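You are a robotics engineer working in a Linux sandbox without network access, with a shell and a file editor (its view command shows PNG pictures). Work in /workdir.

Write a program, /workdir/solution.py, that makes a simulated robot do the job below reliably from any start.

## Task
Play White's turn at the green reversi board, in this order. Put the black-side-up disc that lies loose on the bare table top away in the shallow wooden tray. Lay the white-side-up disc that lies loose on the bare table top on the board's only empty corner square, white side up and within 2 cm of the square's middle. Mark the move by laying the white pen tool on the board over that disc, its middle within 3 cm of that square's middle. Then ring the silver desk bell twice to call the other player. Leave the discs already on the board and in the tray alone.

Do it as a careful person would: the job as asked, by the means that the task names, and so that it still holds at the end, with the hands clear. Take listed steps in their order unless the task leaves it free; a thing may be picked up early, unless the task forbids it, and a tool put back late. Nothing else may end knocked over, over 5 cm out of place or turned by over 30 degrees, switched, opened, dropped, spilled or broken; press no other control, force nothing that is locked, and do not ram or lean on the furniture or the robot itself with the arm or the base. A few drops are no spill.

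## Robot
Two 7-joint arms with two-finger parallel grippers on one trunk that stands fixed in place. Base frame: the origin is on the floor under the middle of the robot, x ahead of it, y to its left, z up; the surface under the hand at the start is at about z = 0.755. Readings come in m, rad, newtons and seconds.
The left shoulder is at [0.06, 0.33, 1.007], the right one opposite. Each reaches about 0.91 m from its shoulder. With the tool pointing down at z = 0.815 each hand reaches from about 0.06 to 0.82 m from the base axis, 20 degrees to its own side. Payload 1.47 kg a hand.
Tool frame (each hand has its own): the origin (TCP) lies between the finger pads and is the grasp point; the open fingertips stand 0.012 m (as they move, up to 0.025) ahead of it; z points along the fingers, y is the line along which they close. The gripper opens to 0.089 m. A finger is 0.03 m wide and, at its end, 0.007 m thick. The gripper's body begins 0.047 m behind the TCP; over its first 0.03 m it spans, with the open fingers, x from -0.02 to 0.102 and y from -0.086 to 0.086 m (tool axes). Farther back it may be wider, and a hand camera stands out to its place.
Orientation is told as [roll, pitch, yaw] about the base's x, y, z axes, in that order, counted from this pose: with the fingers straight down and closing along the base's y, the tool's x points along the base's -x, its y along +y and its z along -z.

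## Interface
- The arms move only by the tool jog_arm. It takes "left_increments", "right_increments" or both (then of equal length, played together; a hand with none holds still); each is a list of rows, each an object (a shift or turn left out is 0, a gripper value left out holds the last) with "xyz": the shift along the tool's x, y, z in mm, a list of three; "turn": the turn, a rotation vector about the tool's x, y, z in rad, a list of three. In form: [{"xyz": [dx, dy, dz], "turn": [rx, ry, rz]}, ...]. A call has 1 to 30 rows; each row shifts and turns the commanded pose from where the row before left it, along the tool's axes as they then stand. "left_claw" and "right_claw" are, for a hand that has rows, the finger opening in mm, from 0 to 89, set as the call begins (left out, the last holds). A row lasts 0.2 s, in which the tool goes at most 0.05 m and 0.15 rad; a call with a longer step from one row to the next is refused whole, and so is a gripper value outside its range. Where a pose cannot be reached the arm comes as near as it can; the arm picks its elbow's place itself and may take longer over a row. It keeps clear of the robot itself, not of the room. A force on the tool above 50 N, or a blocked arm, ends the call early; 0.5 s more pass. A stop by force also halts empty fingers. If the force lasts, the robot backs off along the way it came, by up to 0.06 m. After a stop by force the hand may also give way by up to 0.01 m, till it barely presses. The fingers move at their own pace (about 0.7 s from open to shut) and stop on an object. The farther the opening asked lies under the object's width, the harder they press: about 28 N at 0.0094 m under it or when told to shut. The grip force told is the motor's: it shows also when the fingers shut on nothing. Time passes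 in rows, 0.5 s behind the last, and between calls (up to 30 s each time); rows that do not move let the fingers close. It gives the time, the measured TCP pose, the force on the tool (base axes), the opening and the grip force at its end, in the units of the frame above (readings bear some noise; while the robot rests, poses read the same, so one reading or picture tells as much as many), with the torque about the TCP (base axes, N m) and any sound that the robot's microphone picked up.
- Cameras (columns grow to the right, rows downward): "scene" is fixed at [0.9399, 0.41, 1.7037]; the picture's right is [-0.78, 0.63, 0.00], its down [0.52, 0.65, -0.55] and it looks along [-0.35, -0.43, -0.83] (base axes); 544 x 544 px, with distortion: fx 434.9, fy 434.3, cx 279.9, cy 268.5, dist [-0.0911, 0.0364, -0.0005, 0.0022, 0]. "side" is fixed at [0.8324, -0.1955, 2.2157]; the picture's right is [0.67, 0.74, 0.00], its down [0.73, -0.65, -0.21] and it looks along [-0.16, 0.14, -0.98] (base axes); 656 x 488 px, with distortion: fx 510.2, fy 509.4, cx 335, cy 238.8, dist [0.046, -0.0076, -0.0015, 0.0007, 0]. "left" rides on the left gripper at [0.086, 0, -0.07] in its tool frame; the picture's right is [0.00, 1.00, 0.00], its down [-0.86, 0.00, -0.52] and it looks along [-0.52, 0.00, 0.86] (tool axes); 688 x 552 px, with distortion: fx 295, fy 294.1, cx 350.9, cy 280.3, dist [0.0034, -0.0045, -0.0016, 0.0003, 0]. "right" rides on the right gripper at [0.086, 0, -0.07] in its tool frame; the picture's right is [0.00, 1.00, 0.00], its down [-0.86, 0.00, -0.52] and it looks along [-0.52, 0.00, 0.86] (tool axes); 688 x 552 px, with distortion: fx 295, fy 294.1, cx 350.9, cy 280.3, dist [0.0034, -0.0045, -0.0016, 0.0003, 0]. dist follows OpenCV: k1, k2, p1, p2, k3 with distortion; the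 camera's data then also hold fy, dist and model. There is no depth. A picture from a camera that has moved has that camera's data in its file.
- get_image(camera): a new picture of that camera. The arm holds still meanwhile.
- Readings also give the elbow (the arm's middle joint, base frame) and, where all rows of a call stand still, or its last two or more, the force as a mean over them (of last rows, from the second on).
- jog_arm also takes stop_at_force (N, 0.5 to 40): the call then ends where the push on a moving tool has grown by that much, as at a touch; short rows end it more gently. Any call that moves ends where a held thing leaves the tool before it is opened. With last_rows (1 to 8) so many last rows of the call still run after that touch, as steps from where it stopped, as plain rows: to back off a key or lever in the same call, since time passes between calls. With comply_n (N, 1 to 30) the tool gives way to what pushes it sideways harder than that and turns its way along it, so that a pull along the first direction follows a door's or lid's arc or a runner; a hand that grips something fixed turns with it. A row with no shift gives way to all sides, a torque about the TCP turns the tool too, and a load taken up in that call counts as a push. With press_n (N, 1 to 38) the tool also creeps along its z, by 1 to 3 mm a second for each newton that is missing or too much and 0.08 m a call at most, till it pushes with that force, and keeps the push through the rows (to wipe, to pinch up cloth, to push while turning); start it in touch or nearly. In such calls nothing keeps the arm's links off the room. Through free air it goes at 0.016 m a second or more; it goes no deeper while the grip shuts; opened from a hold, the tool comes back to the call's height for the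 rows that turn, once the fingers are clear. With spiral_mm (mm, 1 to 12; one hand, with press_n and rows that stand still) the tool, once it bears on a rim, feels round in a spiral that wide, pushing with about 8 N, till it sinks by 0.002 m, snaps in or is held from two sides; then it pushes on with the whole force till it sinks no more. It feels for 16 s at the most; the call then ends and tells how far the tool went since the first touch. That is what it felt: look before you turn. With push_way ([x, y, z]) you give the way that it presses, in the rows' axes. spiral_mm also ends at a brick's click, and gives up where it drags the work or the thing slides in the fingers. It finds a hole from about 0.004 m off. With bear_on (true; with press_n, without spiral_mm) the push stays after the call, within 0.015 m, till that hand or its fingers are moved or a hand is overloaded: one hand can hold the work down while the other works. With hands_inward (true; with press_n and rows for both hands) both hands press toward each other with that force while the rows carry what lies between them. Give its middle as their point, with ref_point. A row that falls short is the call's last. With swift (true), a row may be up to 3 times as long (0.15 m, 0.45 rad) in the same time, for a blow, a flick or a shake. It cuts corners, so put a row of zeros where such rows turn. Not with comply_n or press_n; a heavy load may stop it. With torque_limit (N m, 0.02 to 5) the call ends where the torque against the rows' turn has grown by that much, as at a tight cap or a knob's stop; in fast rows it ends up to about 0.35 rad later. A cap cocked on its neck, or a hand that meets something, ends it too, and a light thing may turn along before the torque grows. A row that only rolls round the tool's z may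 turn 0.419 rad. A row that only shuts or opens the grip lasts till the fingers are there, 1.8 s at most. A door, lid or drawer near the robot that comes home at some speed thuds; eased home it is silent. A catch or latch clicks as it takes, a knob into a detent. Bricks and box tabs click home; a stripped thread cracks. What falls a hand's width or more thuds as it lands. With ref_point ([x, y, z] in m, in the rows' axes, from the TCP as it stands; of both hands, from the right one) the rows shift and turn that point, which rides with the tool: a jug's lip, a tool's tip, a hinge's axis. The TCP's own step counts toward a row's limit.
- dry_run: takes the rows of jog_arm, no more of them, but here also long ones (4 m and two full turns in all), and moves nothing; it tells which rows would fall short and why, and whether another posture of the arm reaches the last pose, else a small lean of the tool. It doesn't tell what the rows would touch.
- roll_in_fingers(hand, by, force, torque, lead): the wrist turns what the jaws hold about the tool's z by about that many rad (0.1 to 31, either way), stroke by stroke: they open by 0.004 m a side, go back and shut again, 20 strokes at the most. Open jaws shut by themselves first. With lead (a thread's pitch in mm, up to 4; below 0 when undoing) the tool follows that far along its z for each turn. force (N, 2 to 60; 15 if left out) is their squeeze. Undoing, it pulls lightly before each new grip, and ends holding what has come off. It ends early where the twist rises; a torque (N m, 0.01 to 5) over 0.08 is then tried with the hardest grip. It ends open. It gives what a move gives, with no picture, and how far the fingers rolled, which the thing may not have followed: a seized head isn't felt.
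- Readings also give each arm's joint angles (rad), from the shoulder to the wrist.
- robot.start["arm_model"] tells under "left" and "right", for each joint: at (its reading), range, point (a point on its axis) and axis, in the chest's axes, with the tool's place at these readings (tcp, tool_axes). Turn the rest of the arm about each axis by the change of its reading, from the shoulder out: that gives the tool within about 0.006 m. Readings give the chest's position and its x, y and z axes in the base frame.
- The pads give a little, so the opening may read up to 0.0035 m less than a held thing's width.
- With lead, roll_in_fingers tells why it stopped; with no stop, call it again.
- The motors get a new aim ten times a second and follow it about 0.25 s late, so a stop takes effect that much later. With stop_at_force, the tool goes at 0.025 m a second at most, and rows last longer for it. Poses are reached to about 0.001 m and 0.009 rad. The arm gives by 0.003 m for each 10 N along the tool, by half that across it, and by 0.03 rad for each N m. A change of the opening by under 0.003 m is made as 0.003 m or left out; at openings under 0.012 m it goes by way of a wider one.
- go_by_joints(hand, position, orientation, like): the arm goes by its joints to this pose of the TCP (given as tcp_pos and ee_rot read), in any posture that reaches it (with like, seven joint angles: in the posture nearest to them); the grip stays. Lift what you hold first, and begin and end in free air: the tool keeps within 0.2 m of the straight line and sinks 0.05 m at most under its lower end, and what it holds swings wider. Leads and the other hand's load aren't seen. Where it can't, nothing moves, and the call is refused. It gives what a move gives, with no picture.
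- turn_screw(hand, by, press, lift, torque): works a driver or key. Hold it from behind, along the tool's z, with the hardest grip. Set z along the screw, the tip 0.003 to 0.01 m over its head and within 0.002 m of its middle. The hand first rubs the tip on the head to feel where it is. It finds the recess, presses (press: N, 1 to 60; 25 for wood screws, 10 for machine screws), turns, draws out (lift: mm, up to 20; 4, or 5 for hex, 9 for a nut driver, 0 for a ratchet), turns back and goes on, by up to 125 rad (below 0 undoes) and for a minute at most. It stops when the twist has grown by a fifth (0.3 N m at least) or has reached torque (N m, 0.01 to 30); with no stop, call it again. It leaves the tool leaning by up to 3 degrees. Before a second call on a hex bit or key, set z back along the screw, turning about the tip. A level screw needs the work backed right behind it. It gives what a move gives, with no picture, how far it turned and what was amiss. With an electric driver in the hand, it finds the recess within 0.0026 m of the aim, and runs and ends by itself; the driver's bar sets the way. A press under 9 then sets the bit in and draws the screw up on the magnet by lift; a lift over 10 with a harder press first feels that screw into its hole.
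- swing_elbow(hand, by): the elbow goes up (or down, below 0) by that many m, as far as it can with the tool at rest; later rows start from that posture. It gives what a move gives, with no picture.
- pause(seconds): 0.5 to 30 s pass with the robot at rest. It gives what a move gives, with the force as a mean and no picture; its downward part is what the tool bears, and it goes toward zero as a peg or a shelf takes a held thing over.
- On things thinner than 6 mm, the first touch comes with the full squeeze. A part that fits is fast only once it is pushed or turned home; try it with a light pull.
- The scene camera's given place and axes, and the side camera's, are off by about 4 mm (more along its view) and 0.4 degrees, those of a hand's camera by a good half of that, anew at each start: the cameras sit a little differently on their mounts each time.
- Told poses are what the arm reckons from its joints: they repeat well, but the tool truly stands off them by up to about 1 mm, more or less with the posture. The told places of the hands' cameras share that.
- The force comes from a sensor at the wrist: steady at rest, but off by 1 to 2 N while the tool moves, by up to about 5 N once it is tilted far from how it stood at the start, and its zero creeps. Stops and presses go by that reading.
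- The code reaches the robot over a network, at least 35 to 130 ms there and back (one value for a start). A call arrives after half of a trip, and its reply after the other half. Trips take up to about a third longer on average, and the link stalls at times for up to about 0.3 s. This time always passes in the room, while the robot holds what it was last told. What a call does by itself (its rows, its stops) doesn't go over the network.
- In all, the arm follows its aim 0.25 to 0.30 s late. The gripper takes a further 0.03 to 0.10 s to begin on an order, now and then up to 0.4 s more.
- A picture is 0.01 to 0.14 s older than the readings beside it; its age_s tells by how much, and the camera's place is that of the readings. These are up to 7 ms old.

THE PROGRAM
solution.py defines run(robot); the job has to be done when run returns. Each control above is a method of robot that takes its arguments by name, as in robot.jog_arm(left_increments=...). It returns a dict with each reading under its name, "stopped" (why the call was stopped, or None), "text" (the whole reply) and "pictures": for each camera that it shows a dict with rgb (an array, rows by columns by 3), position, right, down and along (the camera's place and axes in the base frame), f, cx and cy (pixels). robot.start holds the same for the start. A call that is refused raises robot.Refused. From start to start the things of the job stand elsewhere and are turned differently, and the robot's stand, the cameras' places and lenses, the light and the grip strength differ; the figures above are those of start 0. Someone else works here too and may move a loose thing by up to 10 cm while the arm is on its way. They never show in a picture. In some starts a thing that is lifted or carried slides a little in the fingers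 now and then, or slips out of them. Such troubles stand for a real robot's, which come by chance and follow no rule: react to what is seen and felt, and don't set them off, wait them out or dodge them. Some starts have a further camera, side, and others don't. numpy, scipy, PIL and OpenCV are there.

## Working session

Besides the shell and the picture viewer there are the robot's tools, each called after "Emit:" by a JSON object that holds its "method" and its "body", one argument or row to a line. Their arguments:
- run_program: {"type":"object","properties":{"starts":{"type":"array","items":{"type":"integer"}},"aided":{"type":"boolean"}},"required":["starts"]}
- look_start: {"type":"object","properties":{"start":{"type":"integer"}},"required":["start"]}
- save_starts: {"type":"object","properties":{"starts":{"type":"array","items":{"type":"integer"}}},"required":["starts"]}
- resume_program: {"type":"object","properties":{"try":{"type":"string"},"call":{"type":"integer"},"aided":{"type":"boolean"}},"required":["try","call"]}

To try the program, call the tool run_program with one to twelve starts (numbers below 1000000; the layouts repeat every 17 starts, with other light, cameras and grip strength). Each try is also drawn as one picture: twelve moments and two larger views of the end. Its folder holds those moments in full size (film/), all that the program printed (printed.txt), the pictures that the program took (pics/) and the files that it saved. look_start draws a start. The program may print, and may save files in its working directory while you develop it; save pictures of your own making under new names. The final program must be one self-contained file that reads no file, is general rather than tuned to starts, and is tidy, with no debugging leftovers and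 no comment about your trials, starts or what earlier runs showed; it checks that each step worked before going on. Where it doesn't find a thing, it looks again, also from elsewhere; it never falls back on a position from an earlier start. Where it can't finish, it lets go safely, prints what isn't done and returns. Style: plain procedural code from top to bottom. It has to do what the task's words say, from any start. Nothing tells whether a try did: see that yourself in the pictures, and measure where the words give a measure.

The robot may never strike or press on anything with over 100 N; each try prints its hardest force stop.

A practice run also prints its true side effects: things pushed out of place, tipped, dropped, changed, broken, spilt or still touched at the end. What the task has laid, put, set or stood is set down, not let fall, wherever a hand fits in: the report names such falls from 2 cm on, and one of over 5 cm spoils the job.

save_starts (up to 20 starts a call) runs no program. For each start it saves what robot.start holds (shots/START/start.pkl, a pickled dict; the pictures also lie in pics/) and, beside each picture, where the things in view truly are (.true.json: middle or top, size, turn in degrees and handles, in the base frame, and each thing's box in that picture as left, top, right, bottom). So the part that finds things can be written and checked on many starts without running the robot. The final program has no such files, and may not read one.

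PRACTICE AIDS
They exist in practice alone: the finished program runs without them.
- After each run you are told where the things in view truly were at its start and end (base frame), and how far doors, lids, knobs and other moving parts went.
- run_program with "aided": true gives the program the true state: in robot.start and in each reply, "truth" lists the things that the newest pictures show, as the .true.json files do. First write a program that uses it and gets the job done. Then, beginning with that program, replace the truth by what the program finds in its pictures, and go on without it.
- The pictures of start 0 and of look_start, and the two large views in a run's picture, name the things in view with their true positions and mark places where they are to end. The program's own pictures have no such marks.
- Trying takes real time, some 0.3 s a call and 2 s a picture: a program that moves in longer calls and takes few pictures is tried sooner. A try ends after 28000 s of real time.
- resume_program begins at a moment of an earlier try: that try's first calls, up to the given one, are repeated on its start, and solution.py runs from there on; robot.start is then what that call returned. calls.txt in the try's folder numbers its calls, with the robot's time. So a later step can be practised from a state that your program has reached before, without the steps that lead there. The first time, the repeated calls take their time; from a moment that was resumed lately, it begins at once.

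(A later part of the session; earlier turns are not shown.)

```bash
    let_go(job, hand)
    return False


def carry(job, hand, kind, position, yaw):
    """Carries a thing low over what is in the way, so that it can't fall far; True if it got there."""
    start, goal = job['aim'][hand], np.array([*position, 0.0, 0.0, unwound(job, hand, position, yaw)])
    count = max(apart(start, goal) / 0.02, abs(goal[5] - start[5]) / 0.135)
    path = np.linspace(start, goal, int(count) + 2)
    half = (0.095, 0.03) if kind == 'pen' else (0.03, 0.035)
    below = [ground(job, grid(pose, 0.0, half, 0.005, pose[5])).max() for pose in path]
    below = np.maximum(ndimage.maximum_filter1d(below, 3), job['table'] + PEN_THICK)
    path[:, 2] = below + CARRY_GAP + fingertip(WIDTHS[kind])
    return follow(job, hand, path) and holds(job, hand, kind)


def let_go(job, hand):
    """Sets down by touch what the hand holds, if anything, right where it is, and opens just clear of it."""
    width, position = job['now'][hand + '_width'], job['aim'][hand][:3]
    if width > 0.004 and job['now'][hand + '_grip_force'] > 3:
        feel_down(job, hand, position, ground(job, position[None])[0])
        if job['now'][hand + '_width'] > 0.004:
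            grip(job, hand, width + 0.005)


def bring(job, hand, kind, survey_places, is_in_place):
    """Takes a loose thing to one of its places, anew if it is moved or slips, till it is seen there.

    A place is where the thing's grip point is to lie, with the yaw of the pen or of the hand.
    """
    thing = find(job, kind, hand)
    places, failed, unconfirmed = None, [], None
    for _ in range(TRIES):
        places = places or survey_places(job, hand)
        yaw, shift = plan_grasp(job, hand, thing, failed)
        seen, near = inspect(job, hand, thing, yaw), thing['middle']
        if seen is not None and apart(seen['middle'], near) < 0.012 and (
                kind != 'pen' or abs(wrapped(seen['yaw'] - thing['yaw'])) < 0.05):
            wary = unconfirmed is None or apart(unconfirmed, seen['middle']) > 0.004
            if pick_up(job, hand, seen, yaw, shift, wary):
                job['handled'].add(kind)
                turn = yaw - seen['yaw'] if kind == 'pen' else 0.0
                point, yaw = min(places, key=lambda place: strain(job, hand, place[0], place[1] + turn))
                if carry(job, hand, kind, point + shift * heading(yaw + turn), yaw + turn):
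                    places = None
                near, failed, unconfirmed = job['aim'][hand][:3], [], None
                let_go(job, hand)
            else:
                failed, unconfirmed = failed + [yaw] * (not wary), seen['middle']
        thing = find(job, kind, hand, near)
        if is_in_place(job, thing):
            return
    raise RuntimeError(f'the {NAMES[kind]} did not get to its place')


# ---------------------------------------------------------------- the steps

def note_tray(job, tray):
    """Keeps a measured tray, with the middles of the discs that lay in it from the start."""
    if 'tray' in job:
        discs = placed(tray, local(job['tray'], job['tray']['discs']) * np.sign(
            [np.cos(tray['yaw'] - job['tray']['yaw'])] * 2 + [1]))
    else:
        points = grid(tray['middle'], job['table'] + TRAY_FLOOR, 0.12, 0.003)
        inside = within(tray, TRAY_FLOOR_HALF, points)
        discs = [measure_disc(tray['view'], rough) for colour in ('black', 'white')
                 for rough in spot(colour, [tray['view']], points, inside)]
        discs = np.reshape([disc['middle'] for disc in discs if disc is not None], (-1, 3))
    job['tray'] = dict(tray, discs=discs)


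def tray_places(job, hand):
    """The roomiest spot for a disc between the fingers in the tray, seen at the yaw that it takes."""
    prints = np.vstack([finger_prints(2 * DISC_RADIUS + 0.005), circle(DISC_RADIUS, 24)[0]])
    yaw = None
    for _ in range(2):
        tray = inspect(job, hand, job['tray'], yaw) or find(job, 'tray', hand)
        note_tray(job, tray)
        least_room = room_map(job, tray['view'], tray['middle'], job['table'] + TRAY_FLOOR)
        spots = grid(tray['middle'], 0.0, np.subtract(TRAY_FLOOR_HALF, DISC_RADIUS), 0.001, tray['yaw']).reshape(-1, 3)
        yaws = tray['yaw'] + np.arange(4) * np.pi / 2 if yaw is None else [yaw]
        merits = np.array([least_room(spots[:, None] + prints @ about_z(yaw).T) - strain(job, hand, tray['middle'], yaw)
                           for yaw in yaws])
        best, spots = np.unravel_index(merits.argmax(), merits.shape)[0], spots
        yaw = yaws[best]
    return [(spots[merits[0] > merits.max() - 0.0005].mean(0), yaw)]


def is_in_tray(job, disc):
    tray = observe(job, disc['view'], job['tray'])
    return tray is not None and within(tray, np.subtract(TRAY_HALF, DISC_RADIUS), disc['middle'])


def corner_edges(job):
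    """The ways along both edges from the empty corner, that with more empty squares first."""
    empty, yaw = job['board']['empty'], job['board']['yaw']
    edges = [(np.cumprod(empty[::-1, 7]).sum(), yaw + np.pi), (np.cumprod(empty[7, ::-1]).sum(), yaw - np.pi / 2)]
    return [way for _, way in sorted(edges, reverse=True)]


def corner_places(job, hand):
    """The corner square, a little off the rim, with the fingers closing along an edge."""
    corner = square_middles(job['board'])[7, 7]
    options = [(way, way + sign * np.pi / 2) for way in corner_edges(job) for sign in (-1, 1)]
    way, yaw = min(options, key=lambda option: strain(job, hand, corner, option[1]))
    job['board'] = measure_board(look_down(job, hand, corner, yaw), job['board']) or job['board']
    return [(square_middles(job['board'])[7, 7] + 0.004 * heading(way), yaw)]


def off_corner(job, view, point):
    """How far a point is off the corner square's middle, along the board's axes."""
    board = measure_board(view, job['board']) or job['board']
    return local(board, point)[:2] - 3.5 * SQUARE


def is_on_corner(job, disc):
    """Whether a disc lies near the corner square's middle, and not so far out as to lean on the rim."""
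    off = off_corner(job, disc['view'], disc['middle'])
    return np.linalg.norm(off) < 0.014 and off.max() < WELL_HALF - 3.5 * SQUARE - DISC_RADIUS


def pen_places(job, hand):
    """The pen along an edge with its tip inward, so that it rests on the disc and on the rim."""
    corner = square_middles(job['board'])[7, 7]
    return [(corner - (0.006 + PEN_MIDDLE - PEN_BALANCE) * heading(way), way) for way in corner_edges(job)]


def is_over_disc(job, pen):
    """Whether the pen's middle is near the square's, its body crosses the disc, and the disc is still there."""
    view, corner = pen['view'], square_middles(job['board'])[7, 7]
    if np.linalg.norm(off_corner(job, view, placed(pen, [PEN_MIDDLE, 0, 0]))) > 0.02:
        return False
    disc = measure_disc(view, {'kind': 'white', 'middle': corner, 'yaw': 0.0})
    if disc is None or np.linalg.norm(off_corner(job, view, disc['middle'])) > 0.018:
        raise RuntimeError('the white disc is no longer seen on its square')
    return within(pen, (PEN_BODY_HALF, 0.01), disc['middle'])


def look_round(job):
    find_board(job)
    job['bell'] = find(job, 'bell')
    note_tray(job, find(job, 'tray'))


def put_black_disc_away(job):
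    bring(job, nearer_hand(job['tray']['middle']), 'black', tray_places, is_in_tray)


def lay_white_disc(job):
    bring(job, nearer_hand(square_middles(job['board'])[7, 7]), 'white', corner_places, is_on_corner)
    job['board']['empty'][7, 7] = False


def lay_pen(job):
    bring(job, nearer_hand(square_middles(job['board'])[7, 7]), 'pen', pen_places, is_over_disc)


def ring_bell(job):
    """Presses the plunger with shut fingers till it has been heard twice; looks again after a miss."""
    hand = nearer_hand(job['bell']['middle'])
    job['clicks'] = 0
    for force in (4, 6, 8, 10):
        bell = find(job, 'bell', hand, job['bell']['middle'])
        yaw = unwound(job, hand, bell['middle'], bearing(hand, bell['middle']) + np.pi)
        pitch = max(apart(bell['middle'], SHOULDERS[hand]) - REACH - 0.01, 0) / 0.24  # leaning out reaches farther
        top = bell['middle'] + BELL_HEIGHT * UP - fingertip(0) * tool_axes([0, 0, 0, 0, pitch, yaw])[:, 2]
        move(job, hand, job['aim'][hand][:3], yaw, pitch, opening=0.0)
        while move(job, hand, top + 0.016 * UP, yaw, pitch) and job['clicks'] < 2:
            before = job['clicks']
            move(job, hand, top - 0.014 * UP, yaw, pitch, step=0.002, stop_at_force=force)
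            if job['clicks'] == before:
                break
        move(job, hand, top + 0.06 * UP, yaw, pitch)
        if job['clicks'] >= 2:
            return
    raise RuntimeError(f"the bell was heard {job['clicks']} times")


STEPS = [('find the board, the bell and the tray', look_round),
         ('put the black disc in the tray', put_black_disc_away),
         ('lay the white disc on the empty corner', lay_white_disc),
         ('lay the pen tool over the white disc', lay_pen),
         ('ring the bell twice', ring_bell)]


def run(robot):
    job = {'robot': robot, 'now': robot.start, 'table': START_SURFACE, 'handled': set(), 'clicks': 0}
    job['aim'] = {hand: measured_pose(job, hand) for hand in SIDES}
    for number, (_, step) in enumerate(STEPS):
        try:
            step(job)
        except (RuntimeError, robot.Refused) as trouble:
            print(f'Stopped: {trouble}. Not done: ' + '; '.join(name for name, _ in STEPS[number:]) + '.')
            break
    else:
        print("White's turn is played.")
    for hand in SIDES:
        let_go(job, hand)
        park(job, hand)
E
cat > dev/tail.py <<'E'


# ======== dev tail
import pickle as _pk, functools as _ft, time as _tm
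_L={'n':0,'was':{},'t':0}
def _log(*a):
    with open('log.txt','a') as f: f.write(f"{_L['t']:6.1f} "+' '.join(map(str,a))+'\n')
def _fmt(x):
    if isinstance(x,dict) and 'middle' in x: return f"<{x.get('kind')} {np.round(x['middle'],4).tolist()} yaw={x.get('yaw',0):.3f} s={x.get('support',0):.2f}>"
    if isinstance(x,dict): return '.'
    if isinstance(x,np.ndarray): return str(np.round(x,4).tolist()) if x.size<8 else '[..]'
    if isinstance(x,(list,tuple)): return '['+','.join(_fmt(y) for y in x[:4])+']'
    if isinstance(x,float): return f'{x:.4f}'
    if callable(x): return ''
    return str(x)
def _wrap(name):
    f=globals()[name]
    def g(*a,**k):
        r=f(*a,**k); _log(name,*[_fmt(x) for x in a],'->',_fmt(r)); return r
    globals()[name]=g
for _n in 'spot_board measure_board observe find plan_grasp still_there feel_down pick_up carry tray_places corner_places off_corner is_in_tray is_on_corner is_over_disc'.split(): _wrap(_n)
class _Proxy:
    def __init__(s,r): s.r=r; s.start=r.start; s.Refused=r.Refused; s.last=r.start
    def jog_arm(s,**k):
        r=s.r.jog_arm(**k); s.last=r; _L['t']=r['clock']; h='left' if 'left_increments' in k else 'right'
        _log('   jog',h,len(k[h+'_increments']),r[h+'_tcp_pos'],r[h+'_ee_rot'],'w',r[h+'_width'],'g',r[h+'_grip_force'],'q7',r[h+'_joint angles'][6],r.get('heard') or '',(r['stopped'] or '')[:90]); return r
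    def get_image(s,camera):
        r=s.r.get_image(camera=camera); _L['n']+=1; _log('   pic',_L['n'],camera)
        t=r.get('truth')
        if _SAVE: _pk.dump({'pic':r['pictures'][camera],'truth':t,'reading':{k:v for k,v in s.last.items() if k not in('pictures','truth','arm_model')},'cam':camera},open(f"p{_L['n']:02d}_x_{camera}.pkl",'wb'))
        if t:
            for i,nm in enumerate('black tray white square pen board bell'.split()):
                c=np.array(t[i].get('centre',t[i].get('top'))); old=_L['was'].get(nm)
                if old is None or np.linalg.norm(old-c)>0.0015: _log('      TRUTH',nm,c.tolist(),'yaw',t[i].get('yaw'),'tilt',t[i].get('tilt'))
                _L['was'][nm]=c
        return r
_run=run; _SAVE=False
def run(robot):
    _run(_Proxy(robot))
E
cat > dev/mk.sh <<'E'
#!/bin/bash
cd /workdir; cat dev/main.py dev/tail.py > solution.py; [ -n "$1" ] && sed -i 's/_SAVE=False/_SAVE=True/' solution.py; python -c "import solution"
E
chmod +x dev/mk.sh; dev/mk.sh save
cat > dev/t_fine.py <<'E'
import sys,time; sys.path.insert(0,'/workdir/dev')
from data import *; from main import *
np.set_printoptions(suppress=True,linewidth=200,precision=2)
rng=np.random.default_rng(0)
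for kind,tag in [a.split(':') for a in sys.argv[1:]]:
    rows=[]
    for f,p,t,d in hand(tag):
        v=make_view(p,bodies(d['reading'])); true=t[kind].copy()
        true[2]={'tray':0.7244,'bell':0.7244,'board':0.778,'pen':true[2]-0.0057}.get(kind,true[2]-0.0032)
        yaw={'pen':t['pen_yaw']+np.pi,'tray':np.pi/2,'board':np.pi/2}.get(kind,0.)
        if kind=='pen': true=true+about_z(yaw)@[-0.0205,0.004,0]
        rough={'kind':kind,'middle':true+rng.uniform(-1,1,3)*({'board':0.014}.get(kind,0.003)),'yaw':yaw+rng.uniform(-1,1)*(.015 if kind=='board' else .05)}
        m=(measure_board if kind=='board' else MEASURES[kind])(v,rough)
        if m is None: print(f,'None'); continue
        e=(m['middle']-true)@about_z(yaw)*1000
        if kind=='board': e=(square_middles(m)[7,7]-t['square'])*1000
        rows.append(np.r_[e,np.degrees(wrapped(m['yaw']-yaw)),m.get('support',0)])
    a=np.array(rows); len(a) and print(kind,tag,len(a),'\n  mean',a.mean(0),' std',a.std(0),'\n  min ',a.min(0),' max',a.max(0))
E
python dev/t_fine.py board:corner board:white_done board:pen_done tray:tray tray:black_done pen:pen_high pen:pen_low pen:pen_done white:pen_done 2>&1 | cut -c1-170
```

```text
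board corner 14 
  mean [-0.61 -0.44 -0.67 -0.06  0.  ]  std [2.29 1.65 2.4  0.21 0.  ] 
  min  [-4.35 -2.95 -4.45 -0.34  0.  ]  max [3.41 2.86 4.31 0.36 0.  ]
board white_done 14 
  mean [-0.44  0.24 -0.6  -0.04  0.  ]  std [1.54 1.42 2.46 0.22 0.  ] 
  min  [-2.41 -2.03 -5.   -0.32  0.  ]  max [1.8  2.53 4.46 0.41 0.  ]
board pen_done 14 
  mean [-0.68 -0.08 -0.45 -0.04  0.  ]  std [1.57 1.26 2.24 0.22 0.  ] 
  min  [-2.87 -2.04 -4.92 -0.4   0.  ]  max [1.71 2.1  4.15 0.4  0.  ]
tray tray 14 
  mean [ 0.79  0.1   2.96 -0.2   0.86]  std [2.21 1.32 3.33 0.17 0.14] 
  min  [-2.75 -1.98 -4.02 -0.66  0.66]  max [4.28 2.37 8.28 0.04 1.  ]
007_start10/p06_black_done_left.pkl None
007_start11/p06_black_done_left.pkl None
007_start7/p06_black_done_left.pkl None
007_start9/p06_black_done_left.pkl None
tray black_done 10 
  mean [ 0.7   0.82 -0.57 -0.09  0.71]  std [1.35 2.28 3.34 0.39 0.09] 
  min  [-1.25 -2.91 -5.11 -0.55  0.64]  max [2.57 4.62 4.82 0.56 0.92]
pen pen_high 15 
  mean [40.35 -0.44 -0.35 11.96  1.  ]  std [  1.8    1.05   1.76 179.42   0.  ] 
  min  [  37.88   -2.33   -2.76 -179.96    1.  ]  max [ 43.14   1.3    2.66 179.92   1.  ]
pen pen_low 15 
  mean [40.08 -0.46  0.38 59.93  1.  ]  std [  2.31   1.02   1.43 169.53   0.  ] 
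  min  [  34.08   -2.81   -2.18 -179.9     1.  ]  max [ 42.53   1.28   2.67 179.94   1.  ]
pen pen_done 14 
  mean [ 40.61  -0.33   0.64 179.62   0.91]  std [1.37 1.1  1.63 0.25 0.07] 
  min  [ 38.58  -1.78  -2.43 179.11   0.81]  max [ 42.49   2.03   2.9  179.99   1.  ]
white pen_done 14 
  mean [-0.11 -0.11  3.62 -0.09  0.75]  std [1.63 1.14 1.66 1.6  0.02] 
  min  [-2.81 -1.7   0.27 -2.43  0.71]  max [2.4  2.17 6.67 2.7  0.77]
```

Emit:
{"method": "run_program", "body": {
  "starts": [0,5,7],
  "aided": true
}}

```text
start 0: the program ran to its end; ended at 139 s after 132 calls; force stops 0; side effects: none; picture: runs/011_start0/film.png
truly, at the start (base frame, m): reversi disc middle [0.369, 0.165, 0.728], turned 121.0 degrees; disc tray top [0.545, 0.2, 0.729], turned -90.0 degrees; reversi disc middle [0.416, 0.051, 0.728], turned 37.0 degrees; board square a eight top [0.603, -0.053, 0.778], turned -90.0 degrees; pen tool middle [0.353, -0.011, 0.73], turned -90.0 degrees; reversi board middle [0.75, -0.2, 0.769], turned -90.0 degrees; bell plunger middle [0.74, 0.17, 0.783], slid to -0.0 (shut 0.0, open 0.005); reversi disc middle [0.602, -0.139, 0.781], turned 78.0 degrees; reversi disc middle [0.645, -0.093, 0.781], turned 179.0 degrees; reversi disc middle [0.643, -0.137, 0.781], turned -70.0 degrees; reversi disc middle [0.601, -0.178, 0.781], turned -171.0 degrees; reversi disc middle [0.644, -0.18, 0.781], turned 41.0 degrees; reversi disc middle [0.687, -0.136, 0.781], turned 142.0 degrees; reversi disc middle [0.604, -0.221, 0.781], turned -60.0 degrees; reversi disc middle [0.645, -0.219, 0.781], turned 115.0 degrees; reversi disc middle [0.691, -0.178, 0.781], turned -144.0 degrees
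truly, at the end (base frame, m): reversi disc middle [0.569, 0.201, 0.733], turned 121.0 degrees; disc tray top [0.545, 0.2, 0.729], turned -90.0 degrees; reversi disc middle [0.607, -0.054, 0.781], turned 37.0 degrees; board square a eight top [0.603, -0.053, 0.778], turned -90.0 degrees; pen tool middle [0.607, -0.048, 0.79], turned -90.0 degrees; reversi board middle [0.75, -0.2, 0.769], turned -90.0 degrees; bell plunger middle [0.74, 0.17, 0.783], slid to -0.0 (shut 0.0, open 0.005); reversi disc middle [0.605, -0.349, 0.781], turned 88.0 degrees; reversi disc middle [0.603, -0.304, 0.781], turned 51.0 degrees; reversi disc middle [0.601, -0.263, 0.781], turned -23.0 degrees; reversi disc middle [0.563, 0.25, 0.733], turned -90.0 degrees; reversi disc middle [0.529, 0.2, 0.733], turned -40.0 degrees; reversi disc middle [0.604, -0.221, 0.781], turned -60.0 degrees; hand gel cap middle [0.508, -0.58, 0.805], turned -70.0 degrees; disc tray middle [0.545, 0.2, 0.733], turned -90.0 degrees; reversi disc middle [0.646, -0.35, 0.781], turned -77.0 degrees
truly, parts that move: bell plunger slides from 0 (shut) to 5 (open) mm: -0 at the start, -0 to 4.9 on the way, -0 at the end; zero key slides from 0 (shut) to 2 (open) mm: -0 at the start, -0 to -0 on the way, -0 at the end; count key slides from 0 (shut) to 3 (open) mm: -0 at the start, -0 to -0 on the way, -0 at the end
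White's turn is played.

start 5: the program ran to its end; ended at 147 s after 128 calls; force stops 0; side effects: none; picture: runs/011_start5/film.png
truly, at the start (base frame, m): reversi disc middle [0.448, 0.172, 0.728], turned -108.0 degrees; disc tray top [0.595, 0.2, 0.729], turned -90.0 degrees; reversi disc middle [0.443, 0.027, 0.728], turned -19.0 degrees; board square a eight top [0.653, -0.053, 0.778], turned -90.0 degrees; pen tool middle [0.372, -0.011, 0.73], turned -90.0 degrees; reversi board middle [0.8, -0.2, 0.769], turned -90.0 degrees; bell plunger middle [0.79, 0.17, 0.783], slid to -0.0 (shut 0.0, open 0.005); reversi disc middle [0.652, -0.139, 0.781], turned 78.0 degrees; reversi disc middle [0.651, -0.178, 0.781], turned -171.0 degrees; reversi disc middle [0.654, -0.221, 0.781], turned -60.0 degrees; reversi disc middle [0.693, -0.137, 0.781], turned -70.0 degrees; reversi disc middle [0.695, -0.093, 0.781], turned 179.0 degrees; reversi disc middle [0.651, -0.263, 0.781], turned -23.0 degrees; reversi disc middle [0.694, -0.18, 0.781], turned 41.0 degrees; reversi disc middle [0.695, -0.219, 0.781], turned 115.0 degrees; reversi disc middle [0.653, -0.304, 0.781], turned 51.0 degrees
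truly, at the end (base frame, m): reversi disc middle [0.62, 0.2, 0.733], turned -108.0 degrees; disc tray top [0.595, 0.2, 0.729], turned -90.0 degrees; reversi disc middle [0.655, -0.053, 0.781], turned -19.0 degrees; board square a eight top [0.652, -0.053, 0.778], turned -90.0 degrees; pen tool middle [0.656, -0.046, 0.79], turned -90.0 degrees; reversi board middle [0.799, -0.2, 0.769], turned -90.0 degrees; bell plunger middle [0.791, 0.169, 0.783], slid to -0.0 (shut 0.0, open 0.005); reversi disc middle [0.655, -0.349, 0.781], turned 88.0 degrees; reversi disc middle [0.653, -0.304, 0.781], turned 51.0 degrees; reversi disc middle [0.651, -0.264, 0.781], turned -23.0 degrees; hand gel cap middle [0.558, -0.58, 0.805], turned -70.0 degrees; reversi disc middle [0.579, 0.2, 0.733], turned -40.0 degrees; reversi disc middle [0.613, 0.25, 0.733], turned -90.0 degrees; reversi disc middle [0.653, -0.221, 0.781], turned -60.0 degrees; disc tray middle [0.595, 0.2, 0.733], turned -90.0 degrees; hand gel bottle middle [0.558, -0.58, 0.764], turned -70.0 degrees
truly, parts that move: bell plunger slides from 0 (shut) to 5 (open) mm: -0 at the start, -0 to 4.9 on the way, -0 at the end; zero key slides from 0 (shut) to 2 (open) mm: -0 at the start, -0 to -0 on the way, -0 at the end; count key slides from 0 (shut) to 3 (open) mm: -0 at the start, -0 to -0 on the way, -0 at the end
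White's turn is played.

start 7: the program ran to its end; ended at 151 s after 141 calls; force stops 0; side effects: none; picture: runs/011_start7/film.png
truly, at the start (base frame, m): reversi disc middle [0.39, 0.11, 0.728], turned -90.0 degrees; disc tray top [0.545, 0.15, 0.729], turned -90.0 degrees; reversi disc middle [0.425, 0.032, 0.728], turned -82.0 degrees; board square a eight top [0.603, -0.103, 0.778], turned -90.0 degrees; pen tool middle [0.353, -0.051, 0.73], turned -90.0 degrees; reversi board middle [0.75, -0.25, 0.769], turned -90.0 degrees; bell plunger middle [0.74, 0.12, 0.783], slid to -0.0 (shut 0.0, open 0.005); reversi disc middle [0.602, -0.189, 0.781], turned 78.0 degrees; reversi disc middle [0.563, 0.2, 0.733], turned -90.0 degrees; reversi disc middle [0.601, -0.228, 0.781], turned -171.0 degrees; reversi disc middle [0.529, 0.15, 0.733], turned -40.0 degrees; reversi disc middle [0.645, -0.143, 0.781], turned 179.0 degrees; reversi disc middle [0.604, -0.271, 0.781], turned -60.0 degrees; reversi disc middle [0.643, -0.187, 0.781], turned -70.0 degrees; disc tray middle [0.545, 0.15, 0.733], turned -90.0 degrees; reversi disc middle [0.644, -0.23, 0.781], turned 41.0 degrees
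truly, at the end (base frame, m): reversi disc middle [0.569, 0.149, 0.733], turned -85.0 degrees; disc tray top [0.545, 0.15, 0.729], turned -90.0 degrees; reversi disc middle [0.61, -0.103, 0.781], turned -82.0 degrees; board square a eight top [0.603, -0.103, 0.778], turned -90.0 degrees; pen tool middle [0.609, -0.097, 0.79], turned -90.0 degrees; reversi board middle [0.75, -0.25, 0.769], turned -90.0 degrees; bell plunger middle [0.74, 0.12, 0.783], slid to -0.0 (shut 0.0, open 0.005); reversi disc middle [0.601, -0.313, 0.781], turned -23.0 degrees; reversi disc middle [0.603, -0.354, 0.781], turned 51.0 degrees; reversi disc middle [0.605, -0.399, 0.781], turned 88.0 degrees; reversi disc middle [0.604, -0.271, 0.781], turned -60.0 degrees; reversi disc middle [0.601, -0.228, 0.781], turned -171.0 degrees; reversi disc middle [0.645, -0.357, 0.781], turned 14.0 degrees; reversi disc middle [0.602, -0.189, 0.781], turned 78.0 degrees; reversi disc middle [0.647, -0.311, 0.781], turned -134.0 degrees; reversi disc middle [0.563, 0.2, 0.733], turned -90.0 degrees
truly, parts that move: bell plunger slides from 0 (shut) to 5 (open) mm: -0 at the start, -0 to 4.9 on the way, -0 at the end; zero key slides from 0 (shut) to 2 (open) mm: -0 at the start, -0 to -0 on the way, -0 at the end; count key slides from 0 (shut) to 3 (open) mm: -0 at the start, -0 to -0 on the way, -0 at the end; tablet volume minus key slides from 0 (shut) to 1 (open) mm: -0 at the start, -0 to -0 on the way, -0 at the end; tablet volume plus key slides from 0 (shut) to 1 (open) mm: -0 at the start, -0 to -0 on the way, -0 at the end; tablet power key slides from 0 (shut) to 1 (open) mm: -0 at the start, -0 to -0 on the way, -0 at the end
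White's turn is played.
```

```bash
cd /workdir; cut -c1-175 runs/011_start5/log.txt | grep -v '   pic' | sed 's/^ *//; s/  */ /g' | head -150
```

```text
1.2 jog left 3 [0.3798, 0.3399, 0.98] [0.002, 0.0, 0.37] w 0.0887 g 0.1 q7 -2.274 
3.3 jog right 7 [0.3792, -0.3401, 0.9794] [0.002, -0.002, -0.867] w 0.0887 g 0.0 q7 -2.189 
3.3 TRUTH black [0.448, 0.172, 0.728] yaw -108.0 tilt 0
3.3 TRUTH tray [0.595, 0.2, 0.729] yaw -90.0 tilt None
3.3 TRUTH white [0.443, 0.027, 0.728] yaw -19.0 tilt 0
3.3 TRUTH square [0.653, -0.053, 0.778] yaw -90.0 tilt None
3.3 TRUTH pen [0.372, -0.011, 0.73] yaw -90.0 tilt 0
3.3 TRUTH board [0.8, -0.2, 0.769] yaw -90.0 tilt 0
3.3 TRUTH bell [0.79, 0.17, 0.783] yaw None tilt None
3.3 spot_board . -> <board [0.8055, -0.2025, 0.7754] yaw=1.571 s=0.00>
3.3 spot_board . -> None
3.3 spot_board . -> None
3.3 spot_board . -> <board [0.8055, -0.2055, 0.7645] yaw=1.571 s=0.00>
7.7 jog right 15 [0.6764, -0.1061, 0.9421] [0.0, -0.005, -2.791] w 0.0887 g 0.0 q7 -0.024 
7.7 measure_board . <board [0.8055, -0.2025, 0.7754] yaw=1.571 s=0.00> -> <board [0.7974, -0.2004, 0.7772] yaw=1.565 s=0.00>
10.8 jog right 10 [0.3794, -0.3395, 0.9794] [0.0, 0.002, -2.798] w 0.0887 g 0.2 q7 -0.269 
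16.3 jog left 19 [0.7237, 0.1827, 0.9439] [-0.004, -0.003, 2.925] w 0.0887 g 0.0 q7 -0.248 
16.3 observe . . <bell [0.789, 0.168, 0.7237] yaw=0.000 s=0.00> -> <bell [0.7905, 0.1691, 0.7237] yaw=-0.000 s=1.00>
17.2 jog left 1 [0.7241, 0.1834, 0.9435] [-0.004, -0.002, 2.923] w 0.0887 g 0.1 q7 -0.251 
17.2 observe . . <bell [0.7905, 0.1691, 0.7237] yaw=-0.000 s=1.00> -> <bell [0.7899, 0.1694, 0.7237] yaw=-0.000 s=1.00>
17.2 find . bell -> <bell [0.7899, 0.1694, 0.7237] yaw=-0.000 s=1.00>
20.8 jog left 10 [0.3803, 0.3412, 0.9801] [0.002, 0.0, 2.922] w 0.0887 g 0.1 q7 -0.724 
25.2 jog left 6 [0.568, 0.2046, 0.9432] [0.002, 0.0, 2.924] w 0.0887 g 0.1 q7 -0.316 
25.2 observe . . <tray [0.594, 0.198, 0.7237] yaw=1.571 s=0.00> -> <tray [0.5958, 0.1991, 0.7237] yaw=1.563 s=0.81>
27.0 jog left 1 [0.5707, 0.2042, 0.9435] [0.002, 0.0, 2.924] w 0.0887 g 0.2 q7 -0.318 
27.0 observe . . <tray [0.5958, 0.1991, 0.7237] yaw=1.563 s=0.81> -> <tray [0.5956, 0.1989, 0.7237] yaw=1.565 s=0.88>
27.0 find . tray -> <tray [0.5956, 0.1989, 0.7237] yaw=1.565 s=0.88>
29.1 jog left 6 [0.3791, 0.3401, 0.9796] [0.003, 0.002, 2.924] w 0.0887 g 0.1 q7 -0.698 
31.4 jog left 5 [0.4215, 0.1763, 0.944] [0.002, -0.002, 2.924] w 0.0887 g 0.0 q7 -0.328 
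31.4 observe . . <black [0.447, 0.171, 0.7237] yaw=0.000 s=0.00> -> <black [0.4483, 0.1711, 0.7237] yaw=-0.000 s=1.00>
32.4 jog left 1 [0.4225, 0.1773, 0.9439] [0.002, 0.0, 2.924] w 0.0887 g 0.0 q7 -0.333 
32.4 observe . . <black [0.4483, 0.1711, 0.7237] yaw=-0.000 s=1.00> -> <black [0.4483, 0.1713, 0.7237] yaw=-0.000 s=1.00>
32.4 find . black left -> <black [0.4483, 0.1713, 0.7237] yaw=-0.000 s=1.00>
34.0 jog left 4 [0.5703, 0.2041, 0.9433] [0.002, -0.002, 2.922] w 0.0887 g 0.2 q7 -0.37 
34.0 observe . . <tray [0.5956, 0.1989, 0.7237] yaw=1.565 s=0.88> -> <tray [0.5964, 0.1999, 0.7237] yaw=1.562 s=0.83>
35.3 jog left 2 [0.5703, 0.2007, 0.944] [0.002, 0.0, 3.135] w 0.0887 g 0.1 q7 -0.171 
35.3 observe . . <tray [0.5964, 0.1999, 0.7237] yaw=1.562 s=0.83> -> <tray [0.5962, 0.1985, 0.7237] yaw=1.563 s=1.00>
35.3 tray_places . left -> [[[0.6192, 0.1994, 0.0],3.1332]]
35.3 plan_grasp . left <black [0.4483, 0.1713, 0.7237] yaw=-0.000 s=1.00> [] -> [3.1337,0.0000]
37.0 jog left 4 [0.4221, 0.1716, 0.9438] [-0.003, 0.007, 3.133] w 0.0887 g 0.1 q7 -0.112 
37.0 observe . . <black [0.4483, 0.1713, 0.7237] yaw=-0.000 s=1.00> -> <black [0.4478, 0.1715, 0.7237] yaw=0.000 s=1.00>
38.7 jog left 5 [0.4478, 0.1716, 0.7785] [-0.003, -0.002, 3.133] w 0.05 g 0.0 q7 -0.229 
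38.7 still_there . left <black [0.4478, 0.1715, 0.7237] yaw=0.000 s=1.00> -> True
41.9 jog left 15 [0.4481, 0.1714, 0.7476] [-0.002, 0.0, 3.133] w 0.05 g 0.1 q7 -0.29 stopped in row 13 (left hand): the force on the tool changed by as much as was asked
41.9 feel_down . left [0.4478, 0.1715, 0.7237] 0.7237 -> 0.7246
41.9 still_there . left <black [0.4478, 0.1715, 0.7237] yaw=0.000 s=1.00> -> True
42.9 jog left 1 [0.4472, 0.1718, 0.7497] [-0.002, 0.002, 3.133] w 0.05 g 0.1 q7 -0.283 
44.1 jog left 1 [0.4472, 0.1719, 0.7498] [-0.002, 0.002, 3.133] w 0.0345 g 28.1 q7 -0.283 
44.9 jog left 1 [0.4473, 0.1709, 0.762] [-0.002, 0.0, 3.133] w 0.0345 g 27.9 q7 -0.253 
44.9 pick_up . left <black [0.4478, 0.1715, 0.7237] yaw=0.000 s=1.00> 3.1337 0.0000 True -> True
47.5 jog left 10 [0.6184, 0.1996, 0.7825] [-0.002, 0.0, 3.131] w 0.0345 g 27.9 q7 -0.298 
47.5 carry . left black [0.6192, 0.1994, 0.0] 3.1332 -> True
50.5 jog left 14 [0.619, 0.1997, 0.755] [-0.002, 0.002, 3.133] w 0.0345 g 27.1 q7 -0.311 stopped in row 12 (left hand): the force on the tool changed by as much as was a
50.5 feel_down . left [0.619, 0.1994, 0.783] 0.7296 -> 0.7304
51.5 jog left 1 [0.6189, 0.1997, 0.755] [-0.002, 0.002, 3.133] w 0.0393 g 0.1 q7 -0.311 
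53.3 jog left 5 [0.6193, 0.2005, 0.9448] [0.004, -0.002, 3.135] w 0.0393 g 0.0 q7 -0.176 
54.3 jog left 1 [0.5928, 0.2002, 0.944] [0.004, -0.004, 3.135] w 0.0887 g 0.1 q7 -0.164 
54.3 TRUTH black [0.62, 0.2, 0.733] yaw -108.0 tilt 0
54.3 observe . . <black [0.619, 0.1994, 0.783] yaw=0.000 s=0.00> -> <black [0.6208, 0.1996, 0.7296] yaw=-0.000 s=0.88>
55.2 jog left 1 [0.5953, 0.2004, 0.9449] [0.004, -0.004, 3.135] w 0.0887 g 0.0 q7 -0.164 
55.2 observe . . <black [0.6208, 0.1996, 0.7296] yaw=-0.000 s=0.88> -> <black [0.621, 0.1991, 0.7296] yaw=-0.000 s=0.92>
55.2 find . black left [0.619, 0.1994, 0.783] -> <black [0.621, 0.1991, 0.7296] yaw=-0.000 s=0.92>
55.2 observe . . <tray [0.5962, 0.1985, 0.7237] yaw=1.563 s=1.00> -> <tray [0.5961, 0.1991, 0.7246] yaw=1.567 s=0.72>
55.2 is_in_tray . <black [0.621, 0.1991, 0.7296] yaw=-0.000 s=0.92> -> True
57.4 jog left 7 [0.3799, 0.3398, 0.9797] [0.002, 0.005, 3.131] w 0.0887 g 0.0 q7 -0.522 
61.2 jog right 9 [0.4216, 0.0153, 0.9455] [0.0, 0.002, -2.798] w 0.0887 g 0.0 q7 0.447 
61.2 observe . . <white [0.444, 0.024, 0.7246] yaw=0.000 s=0.00> -> <white [0.4409, 0.0275, 0.7246] yaw=-0.000 s=1.00>
62.9 jog right 1 [0.417, 0.0192, 0.9437] [0.0, 0.0, -2.798] w 0.0887 g 0.1 q7 0.459 
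62.9 observe . . <white [0.4409, 0.0275, 0.7246] yaw=-0.000 s=1.00> -> <white [0.4408, 0.0277, 0.7246] yaw=-0.000 s=1.00>
62.9 find . white right -> <white [0.4408, 0.0277, 0.7246] yaw=-0.000 s=1.00>
65.7 jog right 10 [0.6519, -0.0785, 0.9441] [-0.005, -0.002, -1.578] w 0.0887 g 0.2 q7 -1.072 
65.7 measure_board . <board [0.7974, -0.2004, 0.7772] yaw=1.565 s=0.00> -> <board [0.7978, -0.204, 0.7783] yaw=1.565 s=0.00>
65.7 corner_places . right -> [[[0.6556, -0.0561, 0.7783],-1.5762]]
65.7 plan_grasp . right <white [0.4408, 0.0277, 0.7246] yaw=-0.000 s=1.00> [] -> [-1.5767,0.0000]
67.9 jog right 6 [0.4406, 0.0025, 0.9444] [0.0, -0.002, -1.58] w 0.0887 g 0.1 q7 -0.792 
67.9 observe . . <white [0.4408, 0.0277, 0.7246] yaw=-0.000 s=1.00> -> <white [0.4419, 0.0239, 0.7246] yaw=0.000 s=1.00>
68.8 jog right 1 [0.4424, -0.0018, 0.9442] [-0.001, -0.002, -1.58] w 0.0887 g 0.0 q7 -0.805 
68.8 observe . . <white [0.4419, 0.0239, 0.7246] yaw=0.000 s=1.00> -> <white [0.4423, 0.0233, 0.7246] yaw=0.000 s=1.00>
70.6 jog right 5 [0.4423, 0.0249, 0.779] [-0.001, -0.002, -1.58] w 0.05 g 0.1 q7 -0.641 
70.6 still_there . right <white [0.4423, 0.0233, 0.7246] yaw=0.000 s=1.00> -> True
73.9 jog right 15 [0.4431, 0.0241, 0.7477] [-0.001, 0.0, -1.58] w 0.05 g 0.0 q7 -0.616 stopped in row 13 (right hand): the force on the tool changed by as much as was as
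73.9 feel_down . right [0.4423, 0.0233, 0.7246] 0.7246 -> 0.7247
73.9 still_there . right <white [0.4423, 0.0233, 0.7246] yaw=0.000 s=1.00> -> True
74.8 jog right 1 [0.4417, 0.0236, 0.7496] [-0.001, -0.002, -1.58] w 0.05 g 0.0 q7 -0.616 
76.1 jog right 1 [0.4419, 0.0234, 0.7505] [0.0, 0.002, -1.577] w 0.0345 g 28.0 q7 -0.621 
77.0 jog right 1 [0.4416, 0.0225, 0.7619] [-0.002, 0.002, -1.577] w 0.0345 g 27.8 q7 -0.632 
77.0 pick_up . right <white [0.4423, 0.0233, 0.7246] yaw=0.000 s=1.00> -1.5767 0.0000 True -> True
80.3 jog right 13 [0.6556, -0.056, 0.8258] [-0.002, 0.004, -1.577] w 0.0345 g 27.8 q7 -1.012 
80.3 carry . right white [0.6556, -0.0561, 0.7783] -1.5762 -> True
82.7 jog right 12 [0.6558, -0.0558, 0.8041] [0.0, 0.002, -1.577] w 0.0345 g 28.1 q7 -1.007 stopped in row 9 (right hand): the force on the tool changed by as much as was
82.7 feel_down . right [0.6556, -0.0561, 0.8254] 0.7782 -> 0.7795
83.8 jog right 1 [0.6553, -0.0558, 0.8042] [0.0, 0.002, -1.577] w 0.0393 g 0.1 q7 -1.007 
85.3 jog right 4 [0.6549, -0.0551, 0.9445] [0.0, 0.004, -1.577] w 0.0393 g 0.1 q7 -1.035 
87.8 jog right 9 [0.6318, -0.0665, 0.9444] [0.002, 0.004, -2.709] w 0.0887 g 0.0 q7 0.038 
87.8 TRUTH white [0.655, -0.053, 0.781] yaw -19.0 tilt 0
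87.8 observe . . <white [0.6556, -0.0561, 0.8254] yaw=0.000 s=0.00> -> <white [0.6531, -0.0527, 0.7782] yaw=0.000 s=1.00>
88.7 jog right 1 [0.6298, -0.0641, 0.9442] [0.001, 0.004, -2.705] w 0.0887 g 0.0 q7 0.042 
88.7 observe . . <white [0.6531, -0.0527, 0.7782] yaw=0.000 s=1.00> -> <white [0.653, -0.0527, 0.7782] yaw=0.000 s=1.00>
88.7 find . white right [0.6556, -0.0561, 0.8254] -> <white [0.653, -0.0527, 0.7782] yaw=0.000 s=1.00>
88.7 measure_board . <board [0.7978, -0.204, 0.7783] yaw=1.565 s=0.00> -> <board [0.7963, -0.2012, 0.7776] yaw=1.566 s=0.00>
88.7 off_corner . . [0.653, -0.0527, 0.7782] -> [0.0008, -0.003]
88.7 is_on_corner . <white [0.653, -0.0527, 0.7782] yaw=0.000 s=1.00> -> True
91.7 jog right 10 [0.3807, -0.3412, 0.9807] [0.0, 0.002, -2.705] w 0.0887 g 0.0 q7 -0.428 
96.2 jog right 9 [0.3437, -0.0085, 0.9443] [0.002, 0.0, -2.703] w 0.0887 g 0.0 q7 0.358 
96.2 observe . . <pen [0.369, 0.003, 0.7247] yaw=1.571 s=0.00> -> <pen [0.3662, 0.009, 0.7247] yaw=4.707 s=0.92>
97.2 jog right 1 [0.3421, -0.0029, 0.9444] [0.002, 0.0, -2.705] w 0.0887 g 0.1 q7 0.374 
97.2 observe . . <pen [0.3662, 0.009, 0.7247] yaw=4.707 s=0.92> -> <pen [0.3656, 0.009, 0.7247] yaw=4.704 s=0.92>
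97.2 find . pen right -> <pen [0.3656, 0.009, 0.7247] yaw=4.704 s=0.92>
97.2 plan_grasp . right <pen [0.3656, 0.009, 0.7247] yaw=4.704 s=0.92> [] -> [4.7038,0.0000]
99.8 jog right 9 [0.3648, -0.0172, 0.9451] [0.002, 0.002, -1.576] w 0.0887 g 0.1 q7 -0.801 
99.8 observe . . <pen [0.3656, 0.009, 0.7247] yaw=4.704 s=0.92> -> <pen [0.3672, 0.005, 0.7247] yaw=4.705 s=1.00>
100.8 jog right 1 [0.3669, -0.0214, 0.9448] [0.002, 0.002, -1.58] w 0.0887 g 0.1 q7 -0.81 
100.8 observe . . <pen [0.3672, 0.005, 0.7247] yaw=4.705 s=1.00> -> <pen [0.3675, 0.006, 0.7247] yaw=4.706 s=1.00>
102.6 jog right 5 [0.3672, -0.0041, 0.7789] [-0.004, -0.007, -1.578] w 0.0288 g 0.1 q7 -0.606 
102.6 still_there . right <pen [0.3675, 0.006, 0.7247] yaw=4.706 s=1.00> -> True
105.7 jog right 14 [0.3678, -0.004, 0.7498] [-0.002, -0.005, -1.58] w 0.0288 g 0.1 q7 -0.56 stopped in row 12 (right hand): the force on the tool changed by as much as wa
105.7 feel_down . right [0.3674, -0.003, 0.7247] 0.7247 -> 0.7248
105.7 still_there . right <pen [0.3675, 0.006, 0.7247] yaw=4.706 s=1.00> -> True
106.6 jog right 1 [0.3672, -0.003, 0.7509] [0.0, 0.004, -1.578] w 0.0288 g 0.0 q7 -0.562 
107.9 jog right 1 [0.3671, -0.003, 0.7508] [0.0, 0.004, -1.578] w 0.0125 g 27.2 q7 -0.564 
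108.7 jog right 1 [0.3669, -0.0035, 0.7624] [0.0, 0.004, -1.578] w 0.0125 g 28.0 q7 -0.579 
108.7 pick_up . right <pen [0.3675, 0.006, 0.7247] yaw=4.706 s=1.00> 4.7038 0.0000 True -> True
112.5 jog right 16 [0.6513, -0.0382, 0.8252] [0.0, 0.004, -1.578] w 0.0125 g 28.1 q7 -0.99 
112.5 carry . right pen [0.6518, -0.0386, 0.7783] 4.7038 -> True
114.6 jog right 12 [0.6521, -0.038, 0.8106] [0.002, 0.004, -1.579] w 0.0125 g 28.3 q7 -0.988 stopped in row 7 (right hand): the force on the tool changed by as much as wa
114.6 feel_down . right [0.6516, -0.0385, 0.8256] 0.7783 -> 0.7856
115.6 jog right 1 [0.6519, -0.0382, 0.8101] [0.0, 0.004, -1.579] w 0.0175 g 0.0 q7 -0.988 
117.3 jog right 4 [0.652, -0.0378, 0.9444] [-0.003, 0.0, -1.578] w 0.0175 g 0.0 q7 -1.014 
119.7 jog right 9 [0.6281, -0.05, 0.9447] [-0.002, -0.004, -2.682] w 0.0887 g 0.0 q7 0.035 
119.7 TRUTH pen [0.656, -0.046, 0.79] yaw -90.0 tilt 1
119.7 observe . . <pen [0.6516, -0.0385, 0.8256] yaw=0.000 s=0.00> -> <pen [0.6508, -0.0261, 0.7843] yaw=4.695 s=0.73>
120.7 jog right 1 [0.6275, -0.0384, 0.945] [-0.002, -0.002, -2.669] w 0.0887 g 0.1 q7 0.038 
120.7 observe . . <pen [0.6508, -0.0261, 0.7843] yaw=4.695 s=0.73> -> <pen [0.6499, -0.0251, 0.7843] yaw=4.696 s=0.71>
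120.7 find . pen right [0.6516, -0.0385, 0.8256] -> <pen [0.6499, -0.0251, 0.7843] yaw=4.696 s=0.71>
120.7 measure_board . <board [0.7978, -0.204, 0.7783] yaw=1.565 s=0.00> -> <board [0.7966, -0.2, 0.7782] yaw=1.567 s=0.00>
120.7 off_corner . . [0.6496, -0.0456, 0.7843] -> [0.0069, 0.0005]
120.7 measure_board . <board [0.7978, -0.204, 0.7783] yaw=1.565 s=0.00> -> <board [0.7966, -0.2, 0.7782] yaw=1.567 s=0.00>
120.7 off_corner . . [0.6537, -0.0511, 0.7821] -> [0.0014, -0.0036]
120.7 is_over_disc . <pen [0.6499, -0.0251, 0.7843] yaw=4.696 s=0.71> -> True
123.9 jog right 10 [0.3794, -0.3401, 0.9797] [-0.004, 0.0, -2.669] w 0.0887 g 0.1 q7 -0.452 
126.7 jog left 10 [0.724, 0.1841, 0.9441] [0.002, -0.005, 2.923] w 0.0887 g 0.1 q7 -0.23 
126.7 observe . . <bell [0.7899, 0.1694, 0.7237] yaw=0.000 s=0.00> -> <bell [0.7903, 0.1695, 0.7248] yaw=0.000 s=1.00>
127.6 jog left 1 [0.7239, 0.1837, 0.9446] [0.002, -0.003, 2.923] w 0.0887 g 0.0 q7 -0.232 
127.6 observe . . <bell [0.7903, 0.1695, 0.7248] yaw=0.000 s=1.00> -> <bell [0.7902, 0.1694, 0.7248] yaw=-0.000 s=1.00>
127.6 find . bell left [0.7899, 0.1694, 0.7237] -> <bell [0.7902, 0.1694, 0.7248] yaw=-0.000 s=1.00>
128.9 jog left 2 [0.724, 0.1838, 0.9446] [-0.004, 0.241, 2.922] w 0.0 g 19.7 q7 -0.368 
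131.2 jog left 4 [0.7847, 0.1695, 0.8291] [0.002, 0.243, 2.923] w 0.0 g 19.4 q7 -0.328 
134.9 jog left 16 [0.7838, 0.1694, 0.8059] [0.002, 0.243, 2.923] w 0.0 g 19.3 q7 -0.351 click stopped in row 16 (left hand): the force on the tool changed by as much as wa
135.7 jog left 1 [0.7846, 0.1719, 0.827] [0.002, 0.241, 2.925] w 0.0 g 19.9 q7 -0.34 
139.3 jog left 15 [0.7846, 0.1714, 0.8057] [0.002, 0.248, 2.923] w 0.0 g 21.8 q7 -0.353 click stopped in row 15 (left hand): the force on the tool changed by as much as wa
```

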